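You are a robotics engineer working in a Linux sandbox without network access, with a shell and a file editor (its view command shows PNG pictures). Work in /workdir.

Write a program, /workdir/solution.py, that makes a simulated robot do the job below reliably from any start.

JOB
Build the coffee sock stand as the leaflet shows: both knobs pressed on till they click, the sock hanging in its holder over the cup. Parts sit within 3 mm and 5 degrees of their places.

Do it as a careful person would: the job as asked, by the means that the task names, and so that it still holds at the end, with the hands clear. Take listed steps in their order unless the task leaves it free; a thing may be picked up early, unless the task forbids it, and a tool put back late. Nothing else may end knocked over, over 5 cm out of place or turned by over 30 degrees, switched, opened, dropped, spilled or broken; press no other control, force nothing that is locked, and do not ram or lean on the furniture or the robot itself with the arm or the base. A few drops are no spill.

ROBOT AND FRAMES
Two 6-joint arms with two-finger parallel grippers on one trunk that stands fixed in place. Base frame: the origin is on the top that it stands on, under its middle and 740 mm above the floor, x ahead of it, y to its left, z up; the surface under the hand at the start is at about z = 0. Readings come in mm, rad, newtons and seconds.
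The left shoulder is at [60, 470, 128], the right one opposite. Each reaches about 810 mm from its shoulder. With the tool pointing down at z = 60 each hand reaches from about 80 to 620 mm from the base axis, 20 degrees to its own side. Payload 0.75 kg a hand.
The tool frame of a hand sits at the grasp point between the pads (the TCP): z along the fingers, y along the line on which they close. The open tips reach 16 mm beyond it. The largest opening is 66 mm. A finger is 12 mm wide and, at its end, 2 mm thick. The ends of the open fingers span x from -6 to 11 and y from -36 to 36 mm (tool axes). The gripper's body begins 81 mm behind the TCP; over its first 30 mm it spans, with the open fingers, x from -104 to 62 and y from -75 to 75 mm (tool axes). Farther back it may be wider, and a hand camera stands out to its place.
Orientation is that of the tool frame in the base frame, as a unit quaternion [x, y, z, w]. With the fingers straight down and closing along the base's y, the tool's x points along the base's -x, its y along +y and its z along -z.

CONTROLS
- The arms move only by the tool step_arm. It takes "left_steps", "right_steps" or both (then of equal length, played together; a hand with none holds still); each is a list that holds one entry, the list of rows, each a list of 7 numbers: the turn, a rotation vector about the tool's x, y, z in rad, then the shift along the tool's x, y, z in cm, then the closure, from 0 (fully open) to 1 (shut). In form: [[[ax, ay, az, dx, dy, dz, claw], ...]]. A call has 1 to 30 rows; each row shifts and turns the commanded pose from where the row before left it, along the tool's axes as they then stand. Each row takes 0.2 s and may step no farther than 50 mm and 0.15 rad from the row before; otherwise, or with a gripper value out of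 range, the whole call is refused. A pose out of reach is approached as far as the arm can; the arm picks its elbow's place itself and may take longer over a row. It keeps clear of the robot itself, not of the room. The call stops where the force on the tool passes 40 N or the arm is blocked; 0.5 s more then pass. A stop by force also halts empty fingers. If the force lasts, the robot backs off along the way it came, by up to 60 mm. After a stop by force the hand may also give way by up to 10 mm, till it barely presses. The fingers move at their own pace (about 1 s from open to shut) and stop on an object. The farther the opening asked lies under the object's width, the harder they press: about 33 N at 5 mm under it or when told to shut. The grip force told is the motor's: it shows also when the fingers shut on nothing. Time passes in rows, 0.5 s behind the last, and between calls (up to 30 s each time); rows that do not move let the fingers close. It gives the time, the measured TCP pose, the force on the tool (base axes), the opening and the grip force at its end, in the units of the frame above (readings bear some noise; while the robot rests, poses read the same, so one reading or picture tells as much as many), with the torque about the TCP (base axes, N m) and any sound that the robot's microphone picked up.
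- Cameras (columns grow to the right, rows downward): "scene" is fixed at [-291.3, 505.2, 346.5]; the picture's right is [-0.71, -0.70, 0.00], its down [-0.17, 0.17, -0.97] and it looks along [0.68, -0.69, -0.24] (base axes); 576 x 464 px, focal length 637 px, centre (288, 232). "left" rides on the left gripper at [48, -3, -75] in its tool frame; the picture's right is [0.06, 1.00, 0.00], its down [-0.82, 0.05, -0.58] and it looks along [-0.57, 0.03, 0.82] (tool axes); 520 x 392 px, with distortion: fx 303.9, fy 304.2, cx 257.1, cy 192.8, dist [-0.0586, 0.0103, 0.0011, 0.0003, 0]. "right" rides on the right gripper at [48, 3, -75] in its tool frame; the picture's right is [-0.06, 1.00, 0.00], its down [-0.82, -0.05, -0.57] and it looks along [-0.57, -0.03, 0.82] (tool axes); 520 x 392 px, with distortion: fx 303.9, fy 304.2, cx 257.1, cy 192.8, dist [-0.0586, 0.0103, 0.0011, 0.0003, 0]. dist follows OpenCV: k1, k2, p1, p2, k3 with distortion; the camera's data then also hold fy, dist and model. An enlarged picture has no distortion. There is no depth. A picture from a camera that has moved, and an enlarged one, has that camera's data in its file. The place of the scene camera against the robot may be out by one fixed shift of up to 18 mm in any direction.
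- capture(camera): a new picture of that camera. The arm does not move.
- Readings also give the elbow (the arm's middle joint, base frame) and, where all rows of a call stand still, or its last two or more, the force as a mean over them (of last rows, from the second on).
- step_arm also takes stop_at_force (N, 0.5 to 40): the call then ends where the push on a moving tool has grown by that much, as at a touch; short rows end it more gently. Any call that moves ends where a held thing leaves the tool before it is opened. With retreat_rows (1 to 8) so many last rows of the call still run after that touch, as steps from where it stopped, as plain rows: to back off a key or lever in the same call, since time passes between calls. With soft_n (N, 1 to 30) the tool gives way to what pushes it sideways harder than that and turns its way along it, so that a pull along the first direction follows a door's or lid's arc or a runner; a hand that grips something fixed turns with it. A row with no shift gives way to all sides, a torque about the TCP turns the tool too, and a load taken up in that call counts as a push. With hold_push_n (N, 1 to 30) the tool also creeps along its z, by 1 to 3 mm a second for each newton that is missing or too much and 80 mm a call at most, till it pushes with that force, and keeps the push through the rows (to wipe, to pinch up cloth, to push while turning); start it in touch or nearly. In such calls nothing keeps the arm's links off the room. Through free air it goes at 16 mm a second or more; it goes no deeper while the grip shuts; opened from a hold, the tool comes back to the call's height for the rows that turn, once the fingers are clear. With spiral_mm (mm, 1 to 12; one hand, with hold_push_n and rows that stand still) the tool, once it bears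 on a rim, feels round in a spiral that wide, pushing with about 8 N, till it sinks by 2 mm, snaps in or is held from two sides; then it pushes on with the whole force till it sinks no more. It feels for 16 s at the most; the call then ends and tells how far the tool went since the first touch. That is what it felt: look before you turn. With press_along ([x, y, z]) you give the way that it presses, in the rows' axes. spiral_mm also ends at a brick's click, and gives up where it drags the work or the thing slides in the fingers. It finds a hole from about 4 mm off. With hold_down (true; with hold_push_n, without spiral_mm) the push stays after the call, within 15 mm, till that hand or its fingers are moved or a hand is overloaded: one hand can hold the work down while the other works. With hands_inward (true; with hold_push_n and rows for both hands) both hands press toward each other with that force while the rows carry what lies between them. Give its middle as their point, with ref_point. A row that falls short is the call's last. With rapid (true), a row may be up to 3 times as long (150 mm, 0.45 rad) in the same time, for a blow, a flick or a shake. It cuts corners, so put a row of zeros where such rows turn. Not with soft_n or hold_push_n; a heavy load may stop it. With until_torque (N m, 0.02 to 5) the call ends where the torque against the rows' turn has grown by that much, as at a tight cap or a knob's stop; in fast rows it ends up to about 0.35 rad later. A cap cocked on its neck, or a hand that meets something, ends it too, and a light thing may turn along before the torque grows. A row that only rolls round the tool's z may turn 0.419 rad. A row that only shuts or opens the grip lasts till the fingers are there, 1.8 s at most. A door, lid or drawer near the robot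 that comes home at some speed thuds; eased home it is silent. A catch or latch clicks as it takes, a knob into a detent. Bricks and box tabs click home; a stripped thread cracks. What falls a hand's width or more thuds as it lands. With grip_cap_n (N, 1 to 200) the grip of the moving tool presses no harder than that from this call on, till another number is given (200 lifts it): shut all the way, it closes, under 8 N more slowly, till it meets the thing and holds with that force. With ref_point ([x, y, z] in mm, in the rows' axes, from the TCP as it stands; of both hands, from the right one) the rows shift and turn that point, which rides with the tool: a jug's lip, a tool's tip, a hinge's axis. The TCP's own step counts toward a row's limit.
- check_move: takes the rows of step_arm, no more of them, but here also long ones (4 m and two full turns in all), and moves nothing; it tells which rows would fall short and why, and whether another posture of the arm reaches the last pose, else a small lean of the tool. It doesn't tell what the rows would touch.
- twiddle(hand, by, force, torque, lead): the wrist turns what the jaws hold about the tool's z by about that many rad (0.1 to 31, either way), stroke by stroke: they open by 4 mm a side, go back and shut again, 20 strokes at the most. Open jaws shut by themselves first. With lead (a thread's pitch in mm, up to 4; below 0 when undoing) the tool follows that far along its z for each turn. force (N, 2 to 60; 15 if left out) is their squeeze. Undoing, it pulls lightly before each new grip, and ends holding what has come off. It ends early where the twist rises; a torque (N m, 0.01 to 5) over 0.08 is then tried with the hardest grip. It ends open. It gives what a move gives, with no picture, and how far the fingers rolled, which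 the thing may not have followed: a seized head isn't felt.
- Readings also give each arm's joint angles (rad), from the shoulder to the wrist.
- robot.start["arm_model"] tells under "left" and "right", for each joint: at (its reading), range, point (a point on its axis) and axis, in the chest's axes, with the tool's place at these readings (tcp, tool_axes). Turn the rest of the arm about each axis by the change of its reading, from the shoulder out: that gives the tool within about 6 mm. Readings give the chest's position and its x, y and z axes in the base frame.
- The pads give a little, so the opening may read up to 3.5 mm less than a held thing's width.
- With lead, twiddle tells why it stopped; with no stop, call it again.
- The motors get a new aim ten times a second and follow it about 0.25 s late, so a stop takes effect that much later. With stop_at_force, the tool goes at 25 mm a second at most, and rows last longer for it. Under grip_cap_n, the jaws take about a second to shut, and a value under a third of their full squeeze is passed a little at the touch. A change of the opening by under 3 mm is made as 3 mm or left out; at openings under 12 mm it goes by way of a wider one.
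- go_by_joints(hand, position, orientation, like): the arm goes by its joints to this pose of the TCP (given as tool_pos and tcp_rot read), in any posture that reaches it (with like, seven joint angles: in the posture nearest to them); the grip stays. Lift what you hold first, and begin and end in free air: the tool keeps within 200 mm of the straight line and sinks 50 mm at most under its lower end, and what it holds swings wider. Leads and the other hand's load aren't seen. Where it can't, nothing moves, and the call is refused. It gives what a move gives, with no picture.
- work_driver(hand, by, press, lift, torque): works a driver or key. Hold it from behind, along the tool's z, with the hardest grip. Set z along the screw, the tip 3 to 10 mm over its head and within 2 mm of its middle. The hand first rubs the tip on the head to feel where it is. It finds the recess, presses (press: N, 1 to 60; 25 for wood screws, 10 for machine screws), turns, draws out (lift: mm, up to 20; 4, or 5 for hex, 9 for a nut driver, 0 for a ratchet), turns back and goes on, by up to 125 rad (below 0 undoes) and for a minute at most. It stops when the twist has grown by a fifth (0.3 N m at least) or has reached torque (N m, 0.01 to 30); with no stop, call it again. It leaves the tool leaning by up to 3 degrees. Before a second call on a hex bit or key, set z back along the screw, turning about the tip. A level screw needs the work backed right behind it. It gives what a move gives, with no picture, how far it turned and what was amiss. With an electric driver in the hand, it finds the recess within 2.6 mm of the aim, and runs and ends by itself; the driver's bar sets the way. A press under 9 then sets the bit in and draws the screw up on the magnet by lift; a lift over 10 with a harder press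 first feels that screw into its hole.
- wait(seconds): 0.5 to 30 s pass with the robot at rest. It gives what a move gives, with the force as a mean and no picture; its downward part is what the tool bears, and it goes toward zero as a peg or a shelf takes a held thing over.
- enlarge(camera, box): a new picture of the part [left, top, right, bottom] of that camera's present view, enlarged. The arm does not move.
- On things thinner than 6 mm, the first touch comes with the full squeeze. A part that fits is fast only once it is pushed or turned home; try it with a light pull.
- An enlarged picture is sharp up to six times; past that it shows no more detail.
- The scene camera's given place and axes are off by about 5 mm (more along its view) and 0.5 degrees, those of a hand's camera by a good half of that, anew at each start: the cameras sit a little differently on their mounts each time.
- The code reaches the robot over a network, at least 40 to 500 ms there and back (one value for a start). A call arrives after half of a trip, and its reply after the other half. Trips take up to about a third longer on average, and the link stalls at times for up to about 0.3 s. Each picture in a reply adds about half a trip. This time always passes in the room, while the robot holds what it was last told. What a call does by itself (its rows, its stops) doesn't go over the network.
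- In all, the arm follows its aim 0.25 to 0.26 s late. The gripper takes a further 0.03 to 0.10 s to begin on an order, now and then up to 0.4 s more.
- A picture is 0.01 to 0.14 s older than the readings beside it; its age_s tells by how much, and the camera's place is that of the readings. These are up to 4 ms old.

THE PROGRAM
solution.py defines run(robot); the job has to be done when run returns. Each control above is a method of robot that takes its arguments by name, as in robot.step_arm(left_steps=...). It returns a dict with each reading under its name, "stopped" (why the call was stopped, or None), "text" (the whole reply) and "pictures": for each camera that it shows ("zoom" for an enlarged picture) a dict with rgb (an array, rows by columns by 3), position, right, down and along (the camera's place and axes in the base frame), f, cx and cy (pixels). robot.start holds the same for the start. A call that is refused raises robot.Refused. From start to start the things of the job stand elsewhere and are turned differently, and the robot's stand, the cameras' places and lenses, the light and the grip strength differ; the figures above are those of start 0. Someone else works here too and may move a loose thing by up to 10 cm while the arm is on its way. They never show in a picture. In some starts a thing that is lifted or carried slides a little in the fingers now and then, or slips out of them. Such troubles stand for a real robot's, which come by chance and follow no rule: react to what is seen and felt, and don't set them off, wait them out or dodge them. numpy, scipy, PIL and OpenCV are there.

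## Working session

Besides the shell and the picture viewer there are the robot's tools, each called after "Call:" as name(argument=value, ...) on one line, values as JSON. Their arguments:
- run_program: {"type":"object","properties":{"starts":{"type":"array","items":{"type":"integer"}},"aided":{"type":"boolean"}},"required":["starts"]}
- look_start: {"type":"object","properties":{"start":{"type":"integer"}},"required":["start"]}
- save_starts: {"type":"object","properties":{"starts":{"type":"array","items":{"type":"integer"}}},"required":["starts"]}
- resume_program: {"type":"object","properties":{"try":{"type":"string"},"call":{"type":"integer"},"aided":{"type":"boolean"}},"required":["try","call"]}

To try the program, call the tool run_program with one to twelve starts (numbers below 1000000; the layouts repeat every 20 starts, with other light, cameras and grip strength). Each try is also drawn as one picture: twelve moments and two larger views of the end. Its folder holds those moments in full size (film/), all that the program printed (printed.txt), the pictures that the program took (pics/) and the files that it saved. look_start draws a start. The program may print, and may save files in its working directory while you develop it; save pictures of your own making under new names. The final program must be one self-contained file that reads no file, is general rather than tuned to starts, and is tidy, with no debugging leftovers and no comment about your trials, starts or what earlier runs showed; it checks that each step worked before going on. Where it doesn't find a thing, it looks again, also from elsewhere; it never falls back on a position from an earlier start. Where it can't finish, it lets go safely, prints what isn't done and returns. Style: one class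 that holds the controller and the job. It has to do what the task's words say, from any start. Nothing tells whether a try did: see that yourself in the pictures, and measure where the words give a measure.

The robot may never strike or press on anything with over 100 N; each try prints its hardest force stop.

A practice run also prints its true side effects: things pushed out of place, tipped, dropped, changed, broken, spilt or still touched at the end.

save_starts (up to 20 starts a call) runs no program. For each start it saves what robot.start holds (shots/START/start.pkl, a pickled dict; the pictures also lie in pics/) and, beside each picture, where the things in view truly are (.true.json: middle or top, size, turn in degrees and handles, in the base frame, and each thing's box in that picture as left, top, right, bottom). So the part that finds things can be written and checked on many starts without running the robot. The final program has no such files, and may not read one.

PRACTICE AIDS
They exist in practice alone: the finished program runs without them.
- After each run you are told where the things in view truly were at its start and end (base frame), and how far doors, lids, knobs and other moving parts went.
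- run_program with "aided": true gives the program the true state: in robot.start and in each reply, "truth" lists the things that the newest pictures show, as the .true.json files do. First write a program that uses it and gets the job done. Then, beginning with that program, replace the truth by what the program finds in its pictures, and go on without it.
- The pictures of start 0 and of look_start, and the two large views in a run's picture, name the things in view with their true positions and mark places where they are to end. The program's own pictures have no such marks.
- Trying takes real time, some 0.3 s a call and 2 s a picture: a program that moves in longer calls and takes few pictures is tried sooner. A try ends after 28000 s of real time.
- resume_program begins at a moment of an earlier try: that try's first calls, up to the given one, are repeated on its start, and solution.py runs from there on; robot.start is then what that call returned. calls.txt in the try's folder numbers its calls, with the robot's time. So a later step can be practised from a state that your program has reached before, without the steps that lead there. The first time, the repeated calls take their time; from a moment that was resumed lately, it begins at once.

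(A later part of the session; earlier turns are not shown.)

View /workdir/work/m_scene0.png

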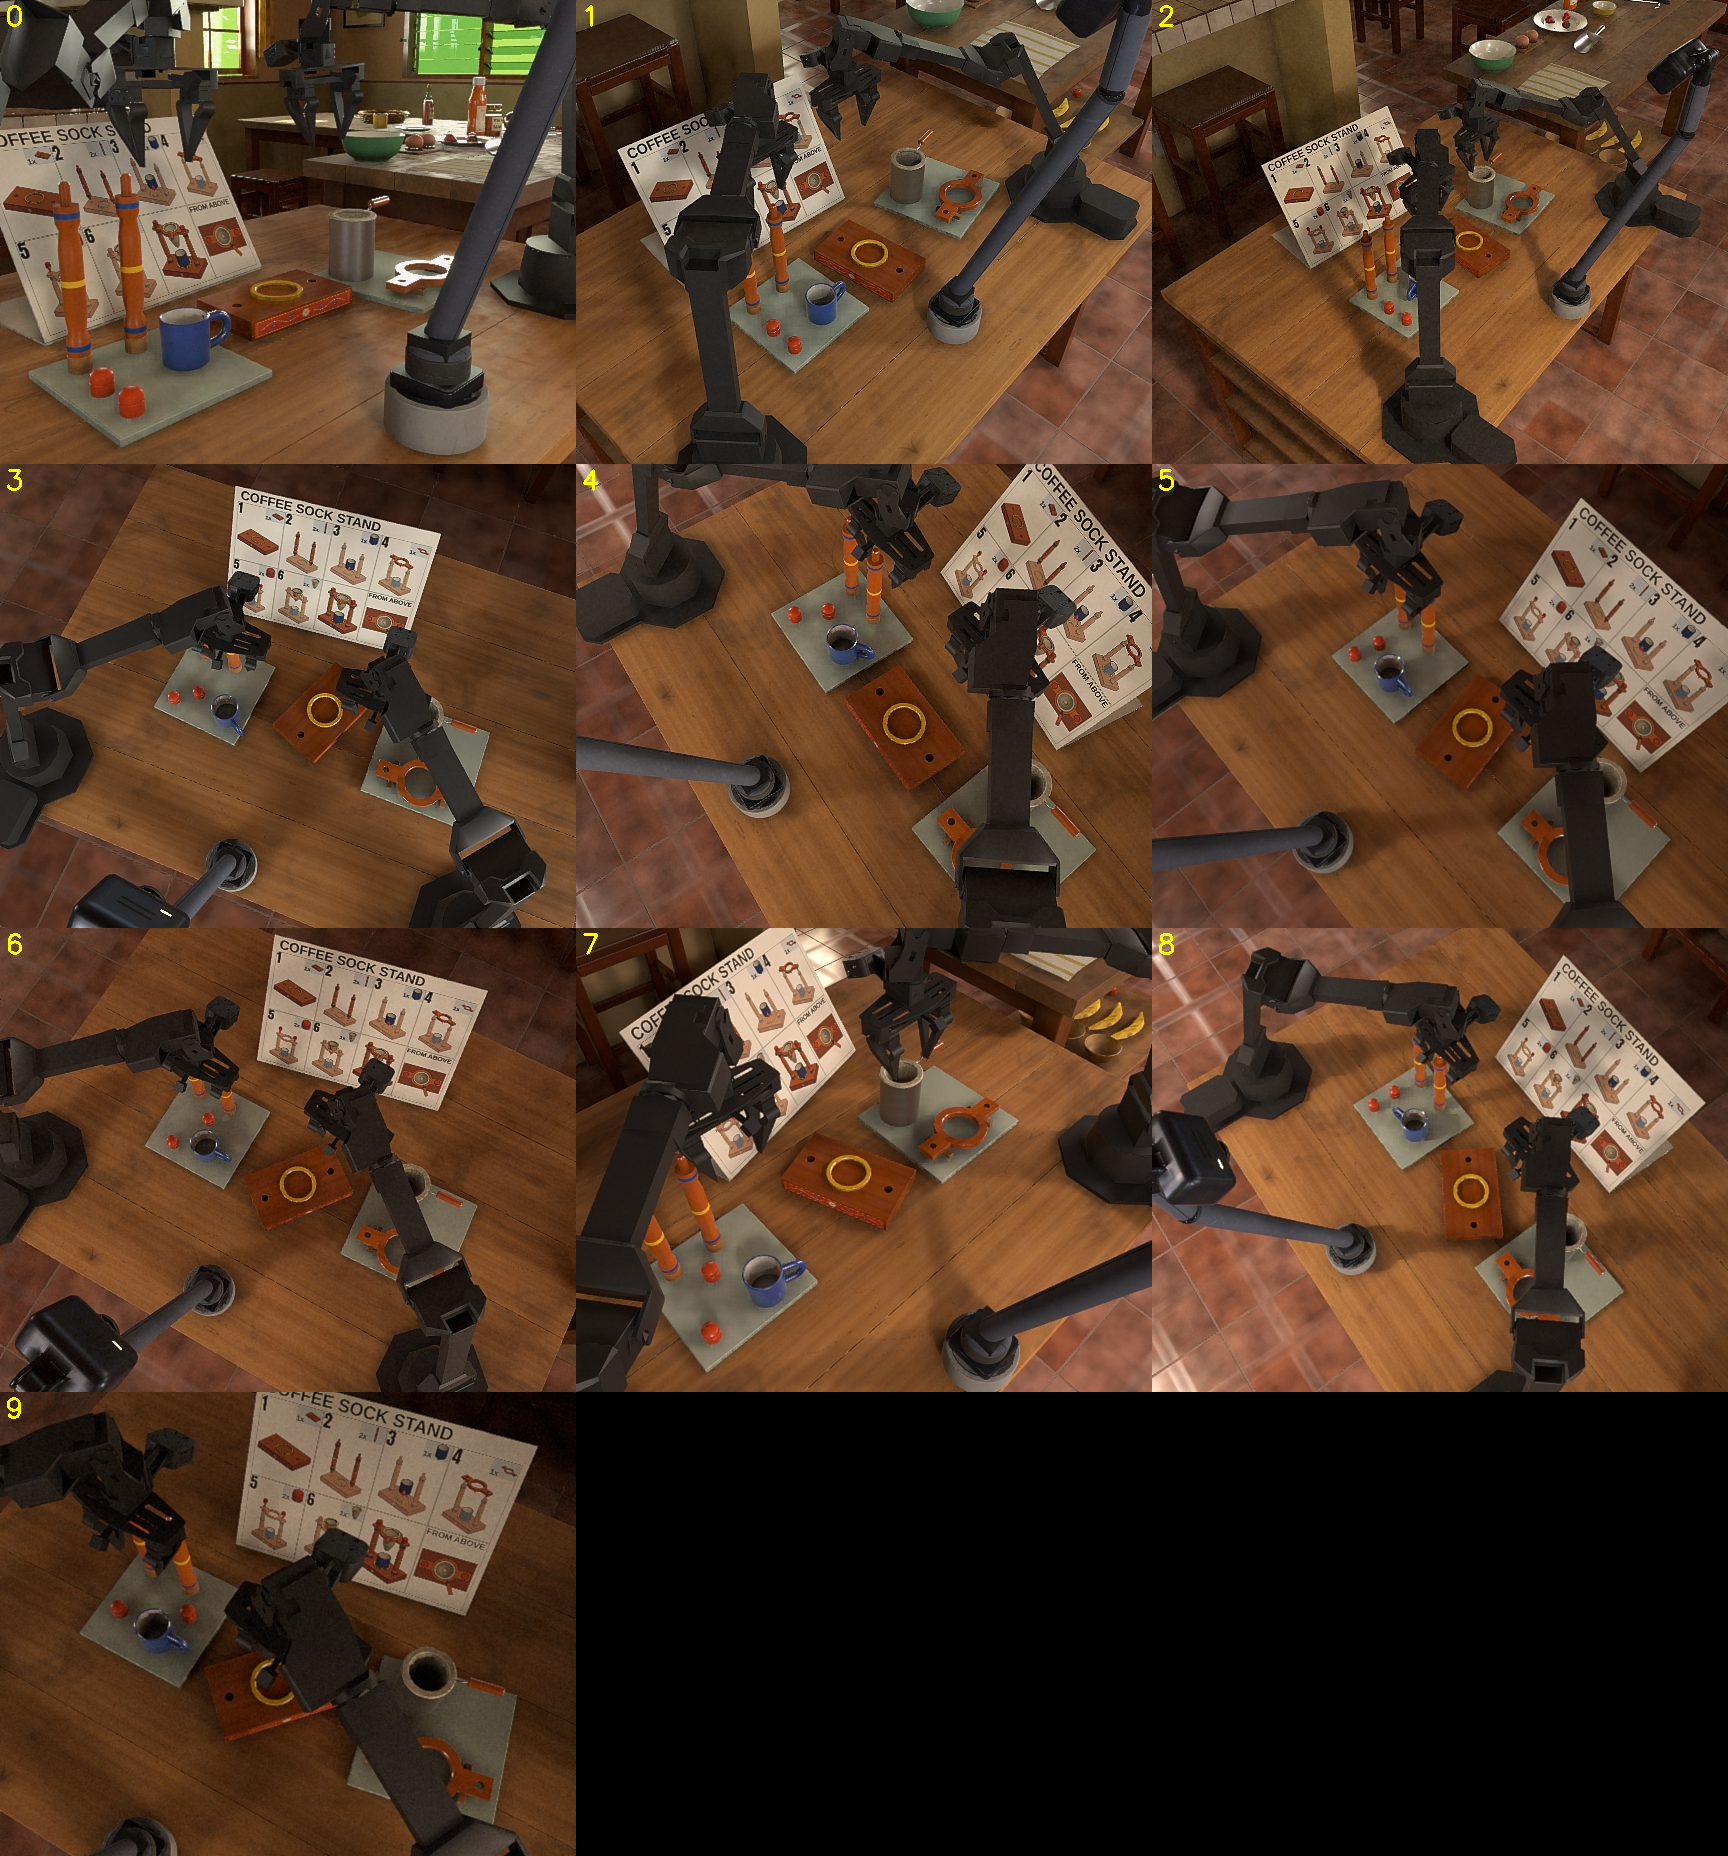

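View /workdir/work/m_scene1.png

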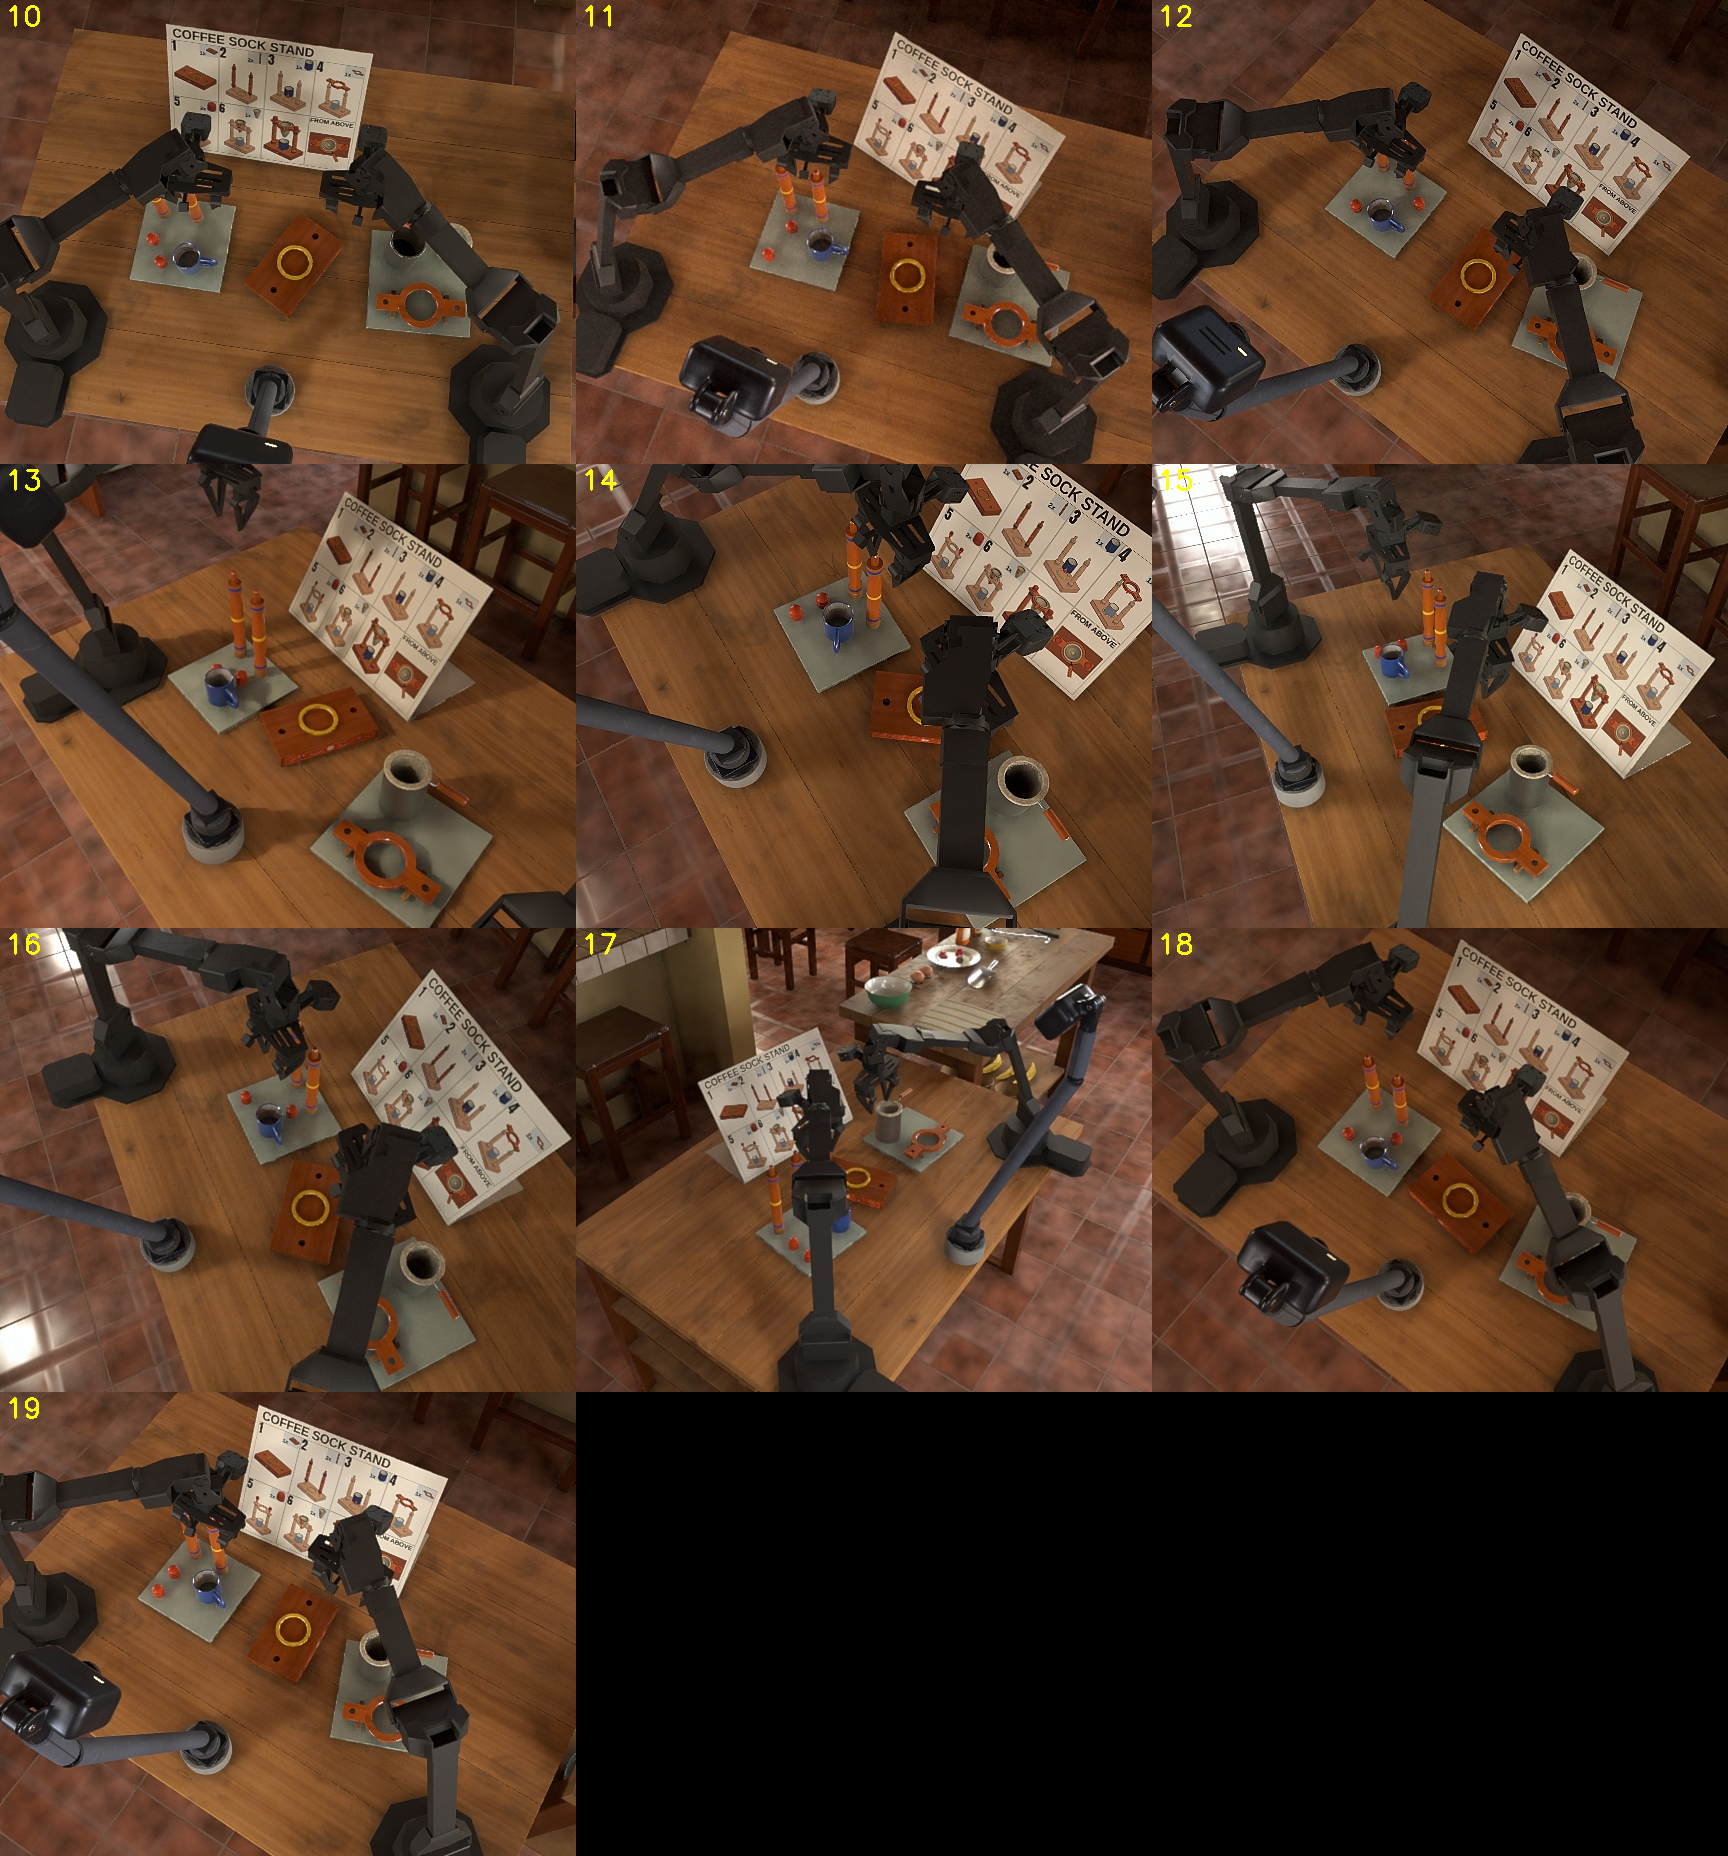

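```bash
cd /workdir; cat > solution.py <<'E'
import numpy as np, cv2, time
def run(robot):
    def z(name,cam,box):
        r=robot.enlarge(camera=cam,box=box)
        p=r['pictures']['zoom']
        print(name,p['rgb'].shape,{k:v for k,v in p.items() if k!='rgb'}, list(r.keys()), r['text'])
        cv2.imwrite(name+'.png',p['rgb'][:,:,::-1])
    z('leaf','scene',[155,15,385,180])
    z('leaf_a','scene',[165,30,275,110])
    z('leaf_b','scene',[265,40,375,120])
    z('leaf_c','scene',[165,95,275,175])
    z('leaf_d','scene',[255,100,365,180])
    z('sock','scene',[360,200,490,340])
    z('base','scene',[240,205,350,325])
    z('posts','scene',[120,170,250,300])
E
```

```text
(no output)
```

Call:
run_program(starts=[10])

```text
start 10: the program ran to its end; ended at 5 s after 8 calls; force stops 0; side effects: none; picture: runs/003_start10/film.png
truly, at the start (base frame, mm): sock stand base middle [273.0, -11.0, 18.0], turned -29.0 degrees; turned post middle [350.0, 295.0, 121.0], turned -90.0 degrees; turned post middle [350.0, 220.0, 121.0], turned -90.0 degrees; sock holder middle [221.0, -289.0, 26.0], turned -87.0 degrees; coffee sock middle [351.0, -297.0, 68.0], turned 78.0 degrees; little enamel cup middle [245.0, 196.0, 39.0], turned -90.0 degrees; post knob middle [235.0, 277.0, 24.0], turned -77.0 degrees; post knob middle [283.0, 305.0, 24.0], turned -90.0 degrees; post board middle [290.0, 240.0, 15.0], turned -90.0 degrees; sock board middle [276.0, -286.0, 55.0], turned -87.0 degrees; sock stand leaflet middle [607.0, 101.0, 133.0], turned -91.0 degrees; brown mailer middle [300.0, 0.0, -106.0], turned -90.0 degrees
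truly, at the end (base frame, mm): sock stand base middle [273.0, -11.0, 18.0], turned -29.0 degrees; turned post middle [350.0, 295.0, 121.0], turned -90.0 degrees; turned post middle [350.0, 220.0, 121.0], turned -90.0 degrees; sock holder middle [221.0, -289.0, 26.0], turned -87.0 degrees; coffee sock middle [351.0, -297.0, 68.0], turned 78.0 degrees; little enamel cup middle [245.0, 196.0, 39.0], turned -90.0 degrees; post knob middle [235.0, 277.0, 24.0], turned -77.0 degrees; post knob middle [283.0, 305.0, 24.0], turned -90.0 degrees; post board middle [290.0, 240.0, 15.0], turned -90.0 degrees; sock board middle [276.0, -286.0, 55.0], turned -87.0 degrees; sock stand leaflet middle [607.0, 101.0, 133.0], turned -91.0 degrees; brown mailer middle [300.0, 0.0, -106.0], turned -90.0 degrees
1,  0.0408, -0.9555]), 'f': 3337.7, 'cx': 644.1, 'cy': 1080.3, 'age_s': 0.123} ['stopped', 'text', '5.24 times; it has an f, cx and cy of its own', 'pictures'] 5.24 times; it has an f, cx and cy of its own
leaf_b (464, 576, 3) {'position': array([ -78.5,  -56.5, 1362.8]), 'right': array([ 0.1383, -0.9904,  0.    ]), 'down': array([-0.9463, -0.1322, -0.2949]), 'along': array([ 0.2921,  0.0408, -0.9555]), 'f': 3337.7, 'cx': 120.4, 'cy': 1027.9, 'age_s': 0.068} ['stopped', 'text', '5.24 times; it has an f, cx and cy of its own', 'pictures'] 5.24 times; it has an f, cx and cy of its own
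leaf_c (464, 576, 3) {'position': array([ -78.5,  -56.5, 1362.8]), 'right': array([ 0.1383, -0.9904,  0.    ]), 'down': array([-0.9463, -0.1322, -0.2949]), 'along': array([ 0.2921,  0.0408, -0.9555]), 'f': 3337.7, 'cx': 644.1, 'cy': 739.9, 'age_s': 0.097} ['stopped', 'text', '5.24 times; it has an f, cx and cy of its own', 'pictures'] 5.24 times; it has an f, cx and cy of its own
leaf_d (464, 576, 3) {'position': array([ -78.5,  -56.5, 1362.8]), 'right': array([ 0.1383, -0.9904,  0.    ]), 'down': array([-0.9463, -0.1322, -0.2949]), 'along': array([ 0.2921,  0.0408, -0.9555]), 'f': 3337.7, 'cx': 172.8, 'cy': 713.7, 'age_s': 0.07} ['stopped', 'text', '5.24 times; it has an f, cx and cy of its own', 'pictures'] 5.24 times; it has an f, cx and cy of its own
sock (464, 576, 3) {'position': array([ -78.5,  -56.5, 1362.8]), 'right': array([ 0.1383, -0.9904,  0.    ]), 'down': array([-0.9463, -0.1322, -0.2949]), 'along': array([ 0.2921,  0.0408, -0.9555]), 'f': 2112.6, 'cx': -166.1, 'cy': 106.1, 'age_s': 0.109} ['stopped', 'text', '3.31 times; it has an f, cx and cy of its own', 'pictures'] 3.31 times; it has an f, cx and cy of its own
base (464, 576, 3) {'position': array([ -78.5,  -56.5, 1362.8]), 'right': array([ 0.1383, -0.9904,  0.    ]), 'down': array([-0.9463, -0.1322, -0.2949]), 'along': array([ 0.2921,  0.0408, -0.9555]), 'f': 2464.7, 'cx': 260.9, 'cy': 104.4, 'age_s': 0.065} ['stopped', 'text', '3.87 times; it has an f, cx and cy of its own', 'pictures'] 3.87 times; it has an f, cx and cy of its own
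posts (464, 576, 3) {'position': array([ -78.5,  -56.5, 1362.8]), 'right': array([ 0.1383, -0.9904,  0.    ]), 'down': array([-0.9463, -0.1322, -0.2949]), 'along': array([ 0.2921,  0.0408, -0.9555]), 'f': 2275.1, 'cx': 655.6, 'cy': 221.3, 'age_s': 0.067} ['stopped', 'text', '3.57 times; it has an f, cx and cy of its own', 'pictures'] 3.57 times; it has an f, cx and cy of its own
```

```bash
cd /workdir; ls -R runs/003_start10; cat runs/003_start10/calls.txt; cat > work/grid.py <<'E'
import sys, cv2, numpy as np
out=sys.argv[1]; cols=int(sys.argv[2]); fs=sys.argv[3:]
ims=[cv2.imread(f) for f in fs]
h=max(i.shape[0] for i in ims); w=max(i.shape[1] for i in ims)
o=[]
for f,i in zip(fs,ims):
    c=np.zeros((h,w,3),np.uint8); c[:i.shape[0],:i.shape[1]]=i
    cv2.putText(c,f.split('/')[-1][:-4],(4,16),0,0.5,(0,255,255),1); o.append(c)
while len(o)%cols: o.append(np.zeros((h,w,3),np.uint8))
cv2.imwrite(out,np.vstack([np.hstack(o[i:i+cols]) for i in range(0,len(o),cols)]))
E
d=runs/003_start10; python3 work/grid.py work/g.png 2 $(find $d -name 'leaf_?.png' | sort); python3 work/grid.py work/g2.png 2 $(find $d -name 'sock.png' -o -name base.png -o -name posts.png -o -name leaf.png)
```

```text
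runs/003_start10:
base.png
calls.txt
film
film.png
leaf.png
leaf_a.png
leaf_b.png
leaf_c.png
leaf_d.png
pics
posts.png
printed.txt
sock.png
solution.py

runs/003_start10/film:
00_0s.png
01_0s.png
02_0s.png
03_0s.png
04_0s.png
05_0s.png
06_5s.png
07_5s.png
08_5s.png
09_5s.png
10_5s.png
11_5s.png

runs/003_start10/pics:
000_left.json
000_left.png
000_right.json
000_right.png
000_scene.json
000_scene.png
001_zoom.json
001_zoom.png
002_zoom.json
002_zoom.png
003_zoom.json
003_zoom.png
004_zoom.json
004_zoom.png
005_zoom.json
005_zoom.png
006_zoom.json
006_zoom.png
007_zoom.json
007_zoom.png
008_zoom.json
008_zoom.png
1 0.2 s enlarge
2 0.9 s enlarge
3 1.6 s enlarge
4 2.2 s enlarge
5 2.8 s enlarge
6 3.5 s enlarge
7 4.2 s enlarge
8 4.8 s enlarge
```

View /workdir/work/g.png

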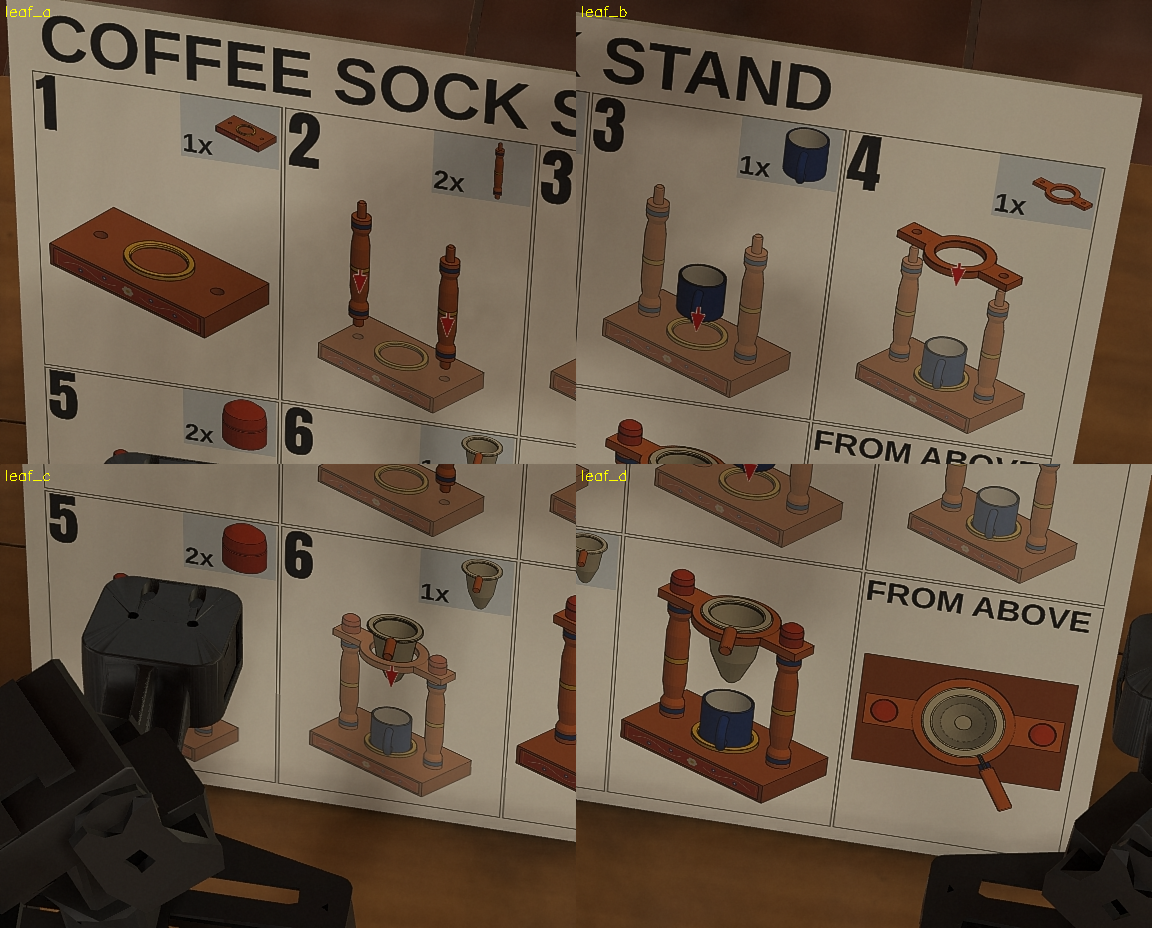

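View /workdir/work/g2.png

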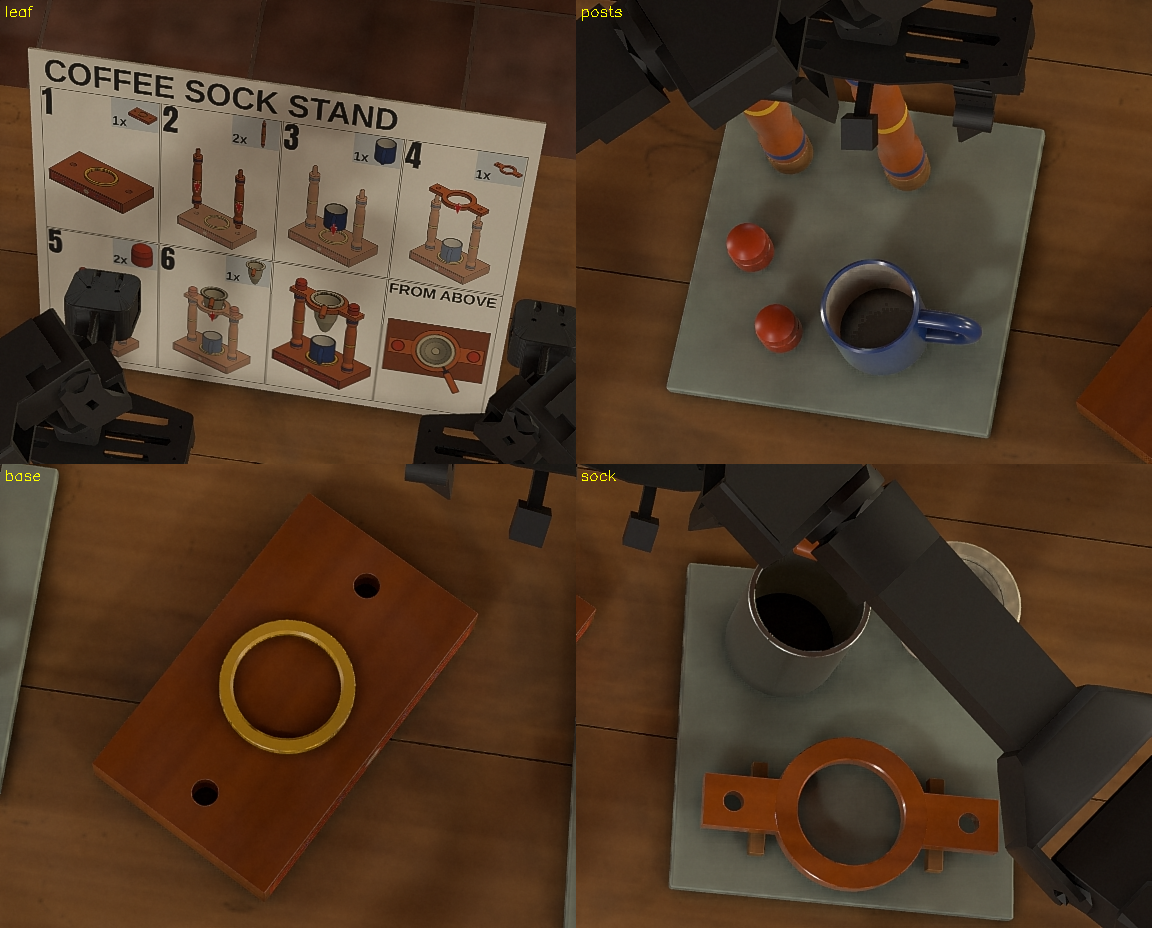

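View /workdir/runs/003_start10/film.png

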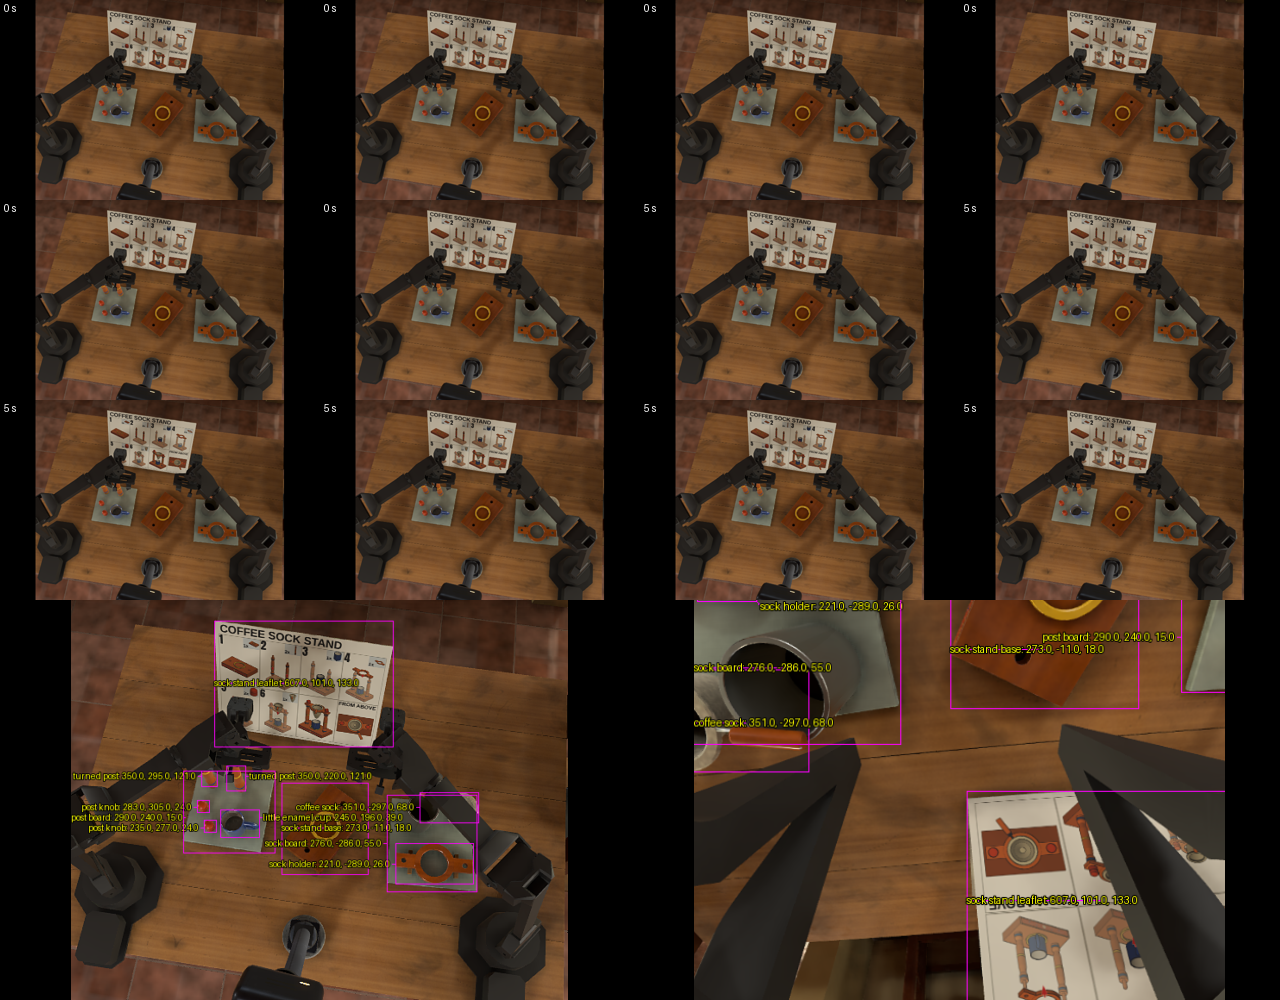

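View /workdir/work/m_left0.png

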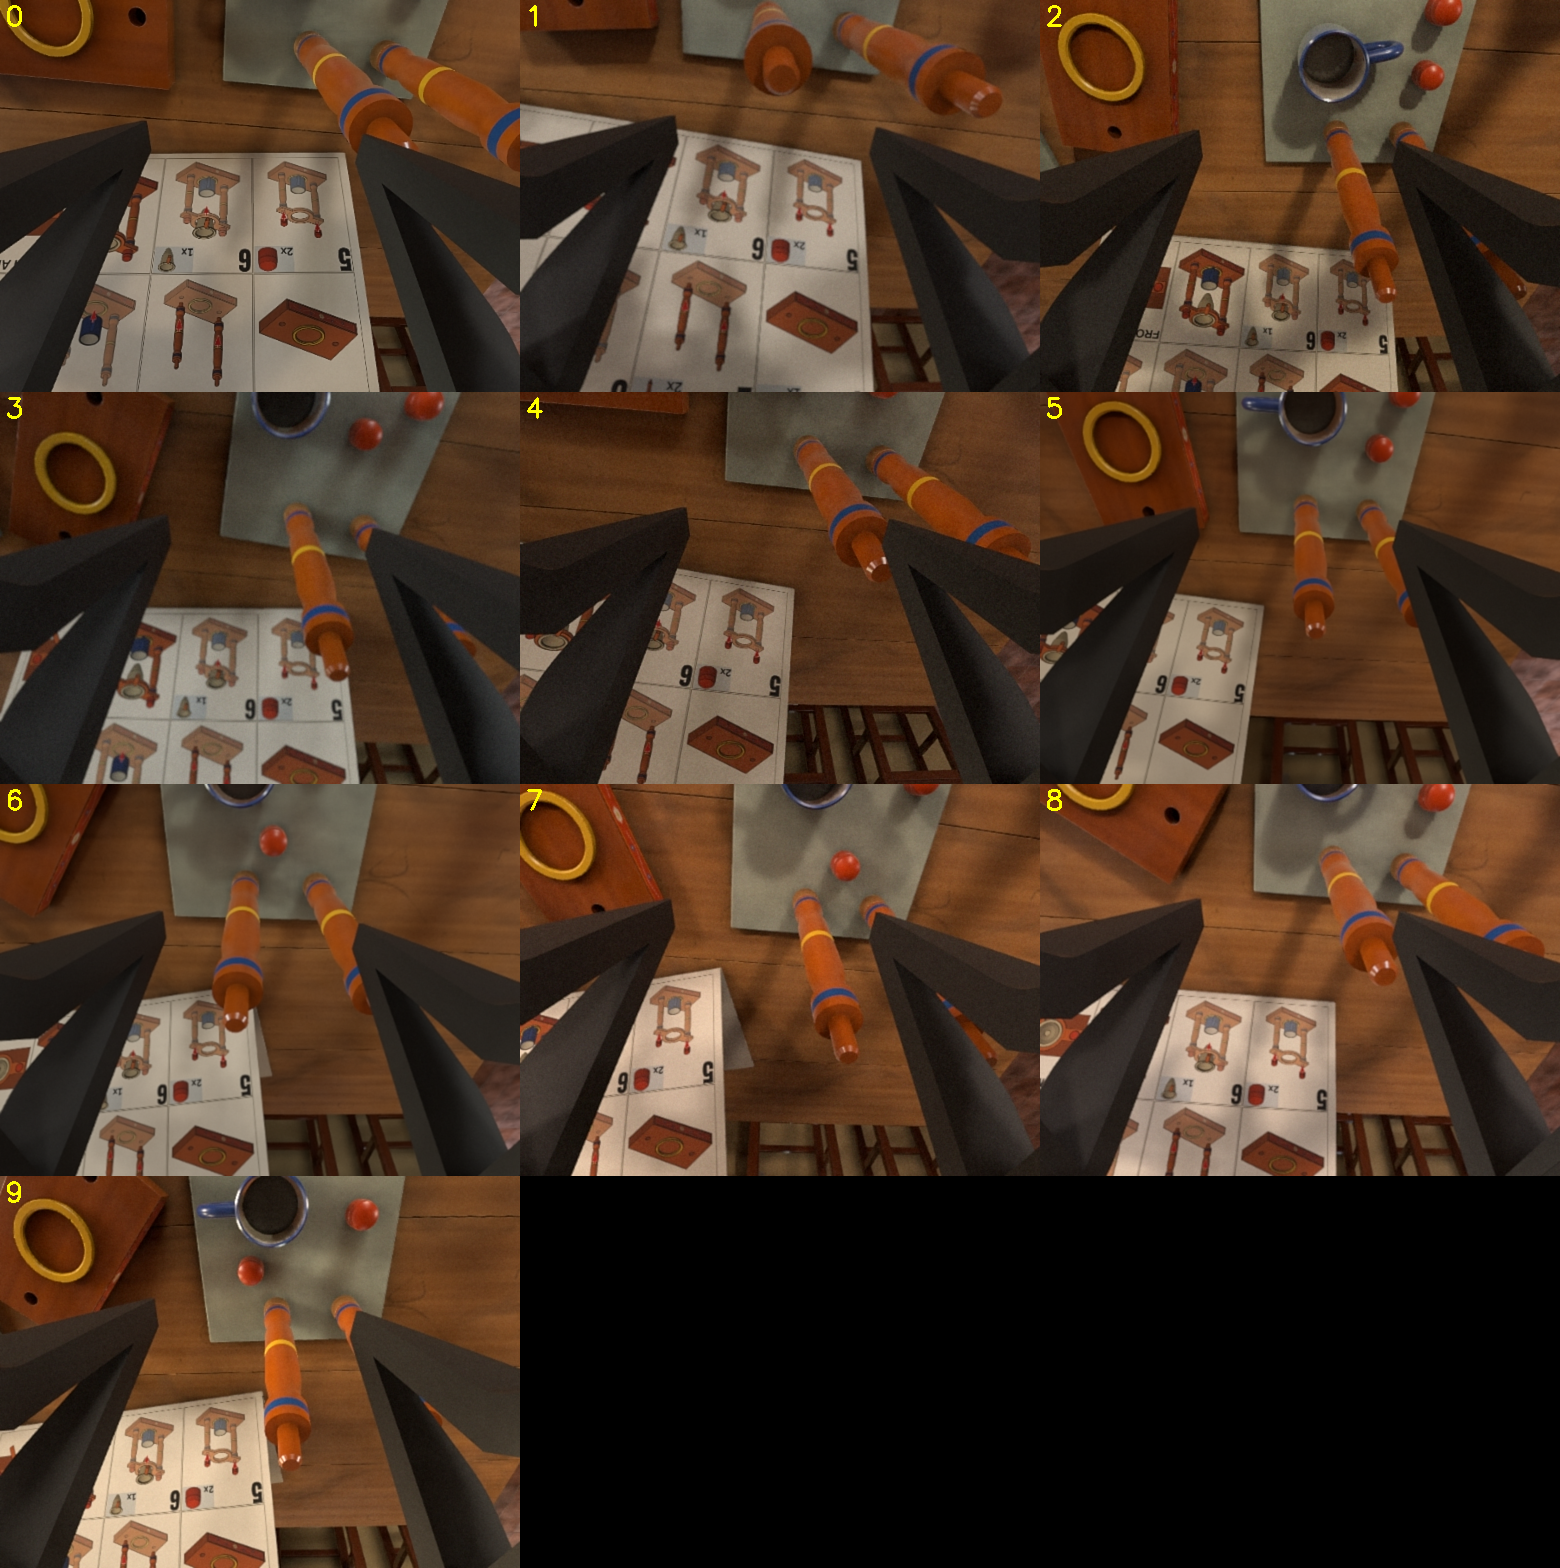

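```bash
cd /workdir; cat > solution.py <<'E'
import numpy as np, cv2, time, pickle
def run(robot):
    P={}
    def z(name,cam,box):
        r=robot.enlarge(camera=cam,box=box)
        p=r['pictures']['zoom']
        P[name]=p
        cv2.imwrite(name+'.png',p['rgb'][:,:,::-1])
    def zc(name,x,y,k=6):
        w=576/k/2;h=464/k/2
        z(name,'scene',[x-w,y-h,x+w,y+h])
    zc('post_top',100,208); zc('post_mid',100,275); zc('post_bot',104,342)
    zc('knob',115,392); zc('cup',195,338); zc('base',275,300,3.5); zc('sock',355,235,5); zc('holder',415,272)
    zc('posts',100,270,2.2)
    zc('leaf5',45,285,5); zc('leaf7',180,245,6); zc('leaf8',222,228,6)
    pickle.dump(P,open('P.pkl','wb'))
    r=robot.step_arm(left_steps=[[[0,0,0,0,0,-2,0]]*3])
    print(r['text'], r.keys(), r['pictures'].keys())
    r=robot.check_move(left_steps=[[[0,0,0,-30,0,-2,0]]])
    print(r)
    r=robot.capture(camera='left')
    print(r['text'], r.keys(), r['pictures'].keys())
    r=robot.wait(seconds=0.5)
    print(r)
E
```

```text
(no output)
```

Call:
run_program(starts=[0])

```text
start 0: the program crashed; ended at 3 s after 9 calls; force stops 0; side effects: none; picture: runs/004_start0/film.png
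truly, at the start (base frame, mm): sock stand base middle [334.0, -108.0, 18.0], turned -91.0 degrees; turned post middle [350.0, 195.0, 121.0], turned -90.0 degrees; turned post middle [350.0, 120.0, 121.0], turned -90.0 degrees; sock holder middle [236.0, -350.0, 26.0], turned -86.0 degrees; coffee sock middle [350.0, -330.0, 71.0], turned -86.0 degrees; little enamel cup middle [276.0, 79.0, 39.0], turned -95.0 degrees; post knob middle [225.0, 205.0, 24.0], turned -90.0 degrees; post knob middle [283.0, 205.0, 24.0], turned -90.0 degrees; post board middle [290.0, 140.0, 15.0], turned -90.0 degrees; sock board middle [291.0, -346.0, 55.0], turned -86.0 degrees; sock stand leaflet middle [576.0, -15.0, 133.0], turned -85.0 degrees
truly, at the end (base frame, mm): sock stand base middle [334.0, -108.0, 18.0], turned -91.0 degrees; turned post middle [350.0, 195.0, 121.0], turned -90.0 degrees; turned post middle [350.0, 120.0, 121.0], turned -90.0 degrees; sock holder middle [236.0, -350.0, 26.0], turned -86.0 degrees; coffee sock middle [350.0, -330.0, 71.0], turned -86.0 degrees; little enamel cup middle [276.0, 79.0, 39.0], turned -95.0 degrees; post knob middle [225.0, 205.0, 24.0], turned -90.0 degrees; post knob middle [283.0, 205.0, 24.0], turned -90.0 degrees; post board middle [290.0, 140.0, 15.0], turned -90.0 degrees; sock board middle [291.0, -346.0, 55.0], turned -86.0 degrees; sock stand leaflet middle [576.0, -15.0, 133.0], turned -85.0 degrees
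Traceback (most recent call last):
  File "solution.py", line 14, in run
    zc('posts',100,270,2.2)
    ~~^^^^^^^^^^^^^^^^^^^^^
  File "solution.py", line 11, in zc
    z(name,'scene',[x-w,y-h,x+w,y+h])
    ~^^^^^^^^^^^^^^^^^^^^^^^^^^^^^^^^
  File "solution.py", line 5, in z
    r=robot.enlarge(camera=cam,box=box)
Refused: -30.909090909090907 is not a number from 0 to 576
```

```bash
cd /workdir; d=runs/004_start0; python3 work/grid.py work/g.png 3 $d/post_top.png $d/post_mid.png $d/post_bot.png $d/knob.png $d/cup.png $d/base.png $d/sock.png $d/holder.png; cat $d/pics/001_zoom.json
```

```text
{"position": [-291.3, 505.2, 346.5], "right": [-0.7132, -0.7009, 0.0], "down": [-0.1716, 0.1746, -0.9696], "along": [0.6796, -0.6915, -0.2448], "f": 3821.2, "cx": 1415.0, "cy": 375.9, "age_s": 0.1}
```

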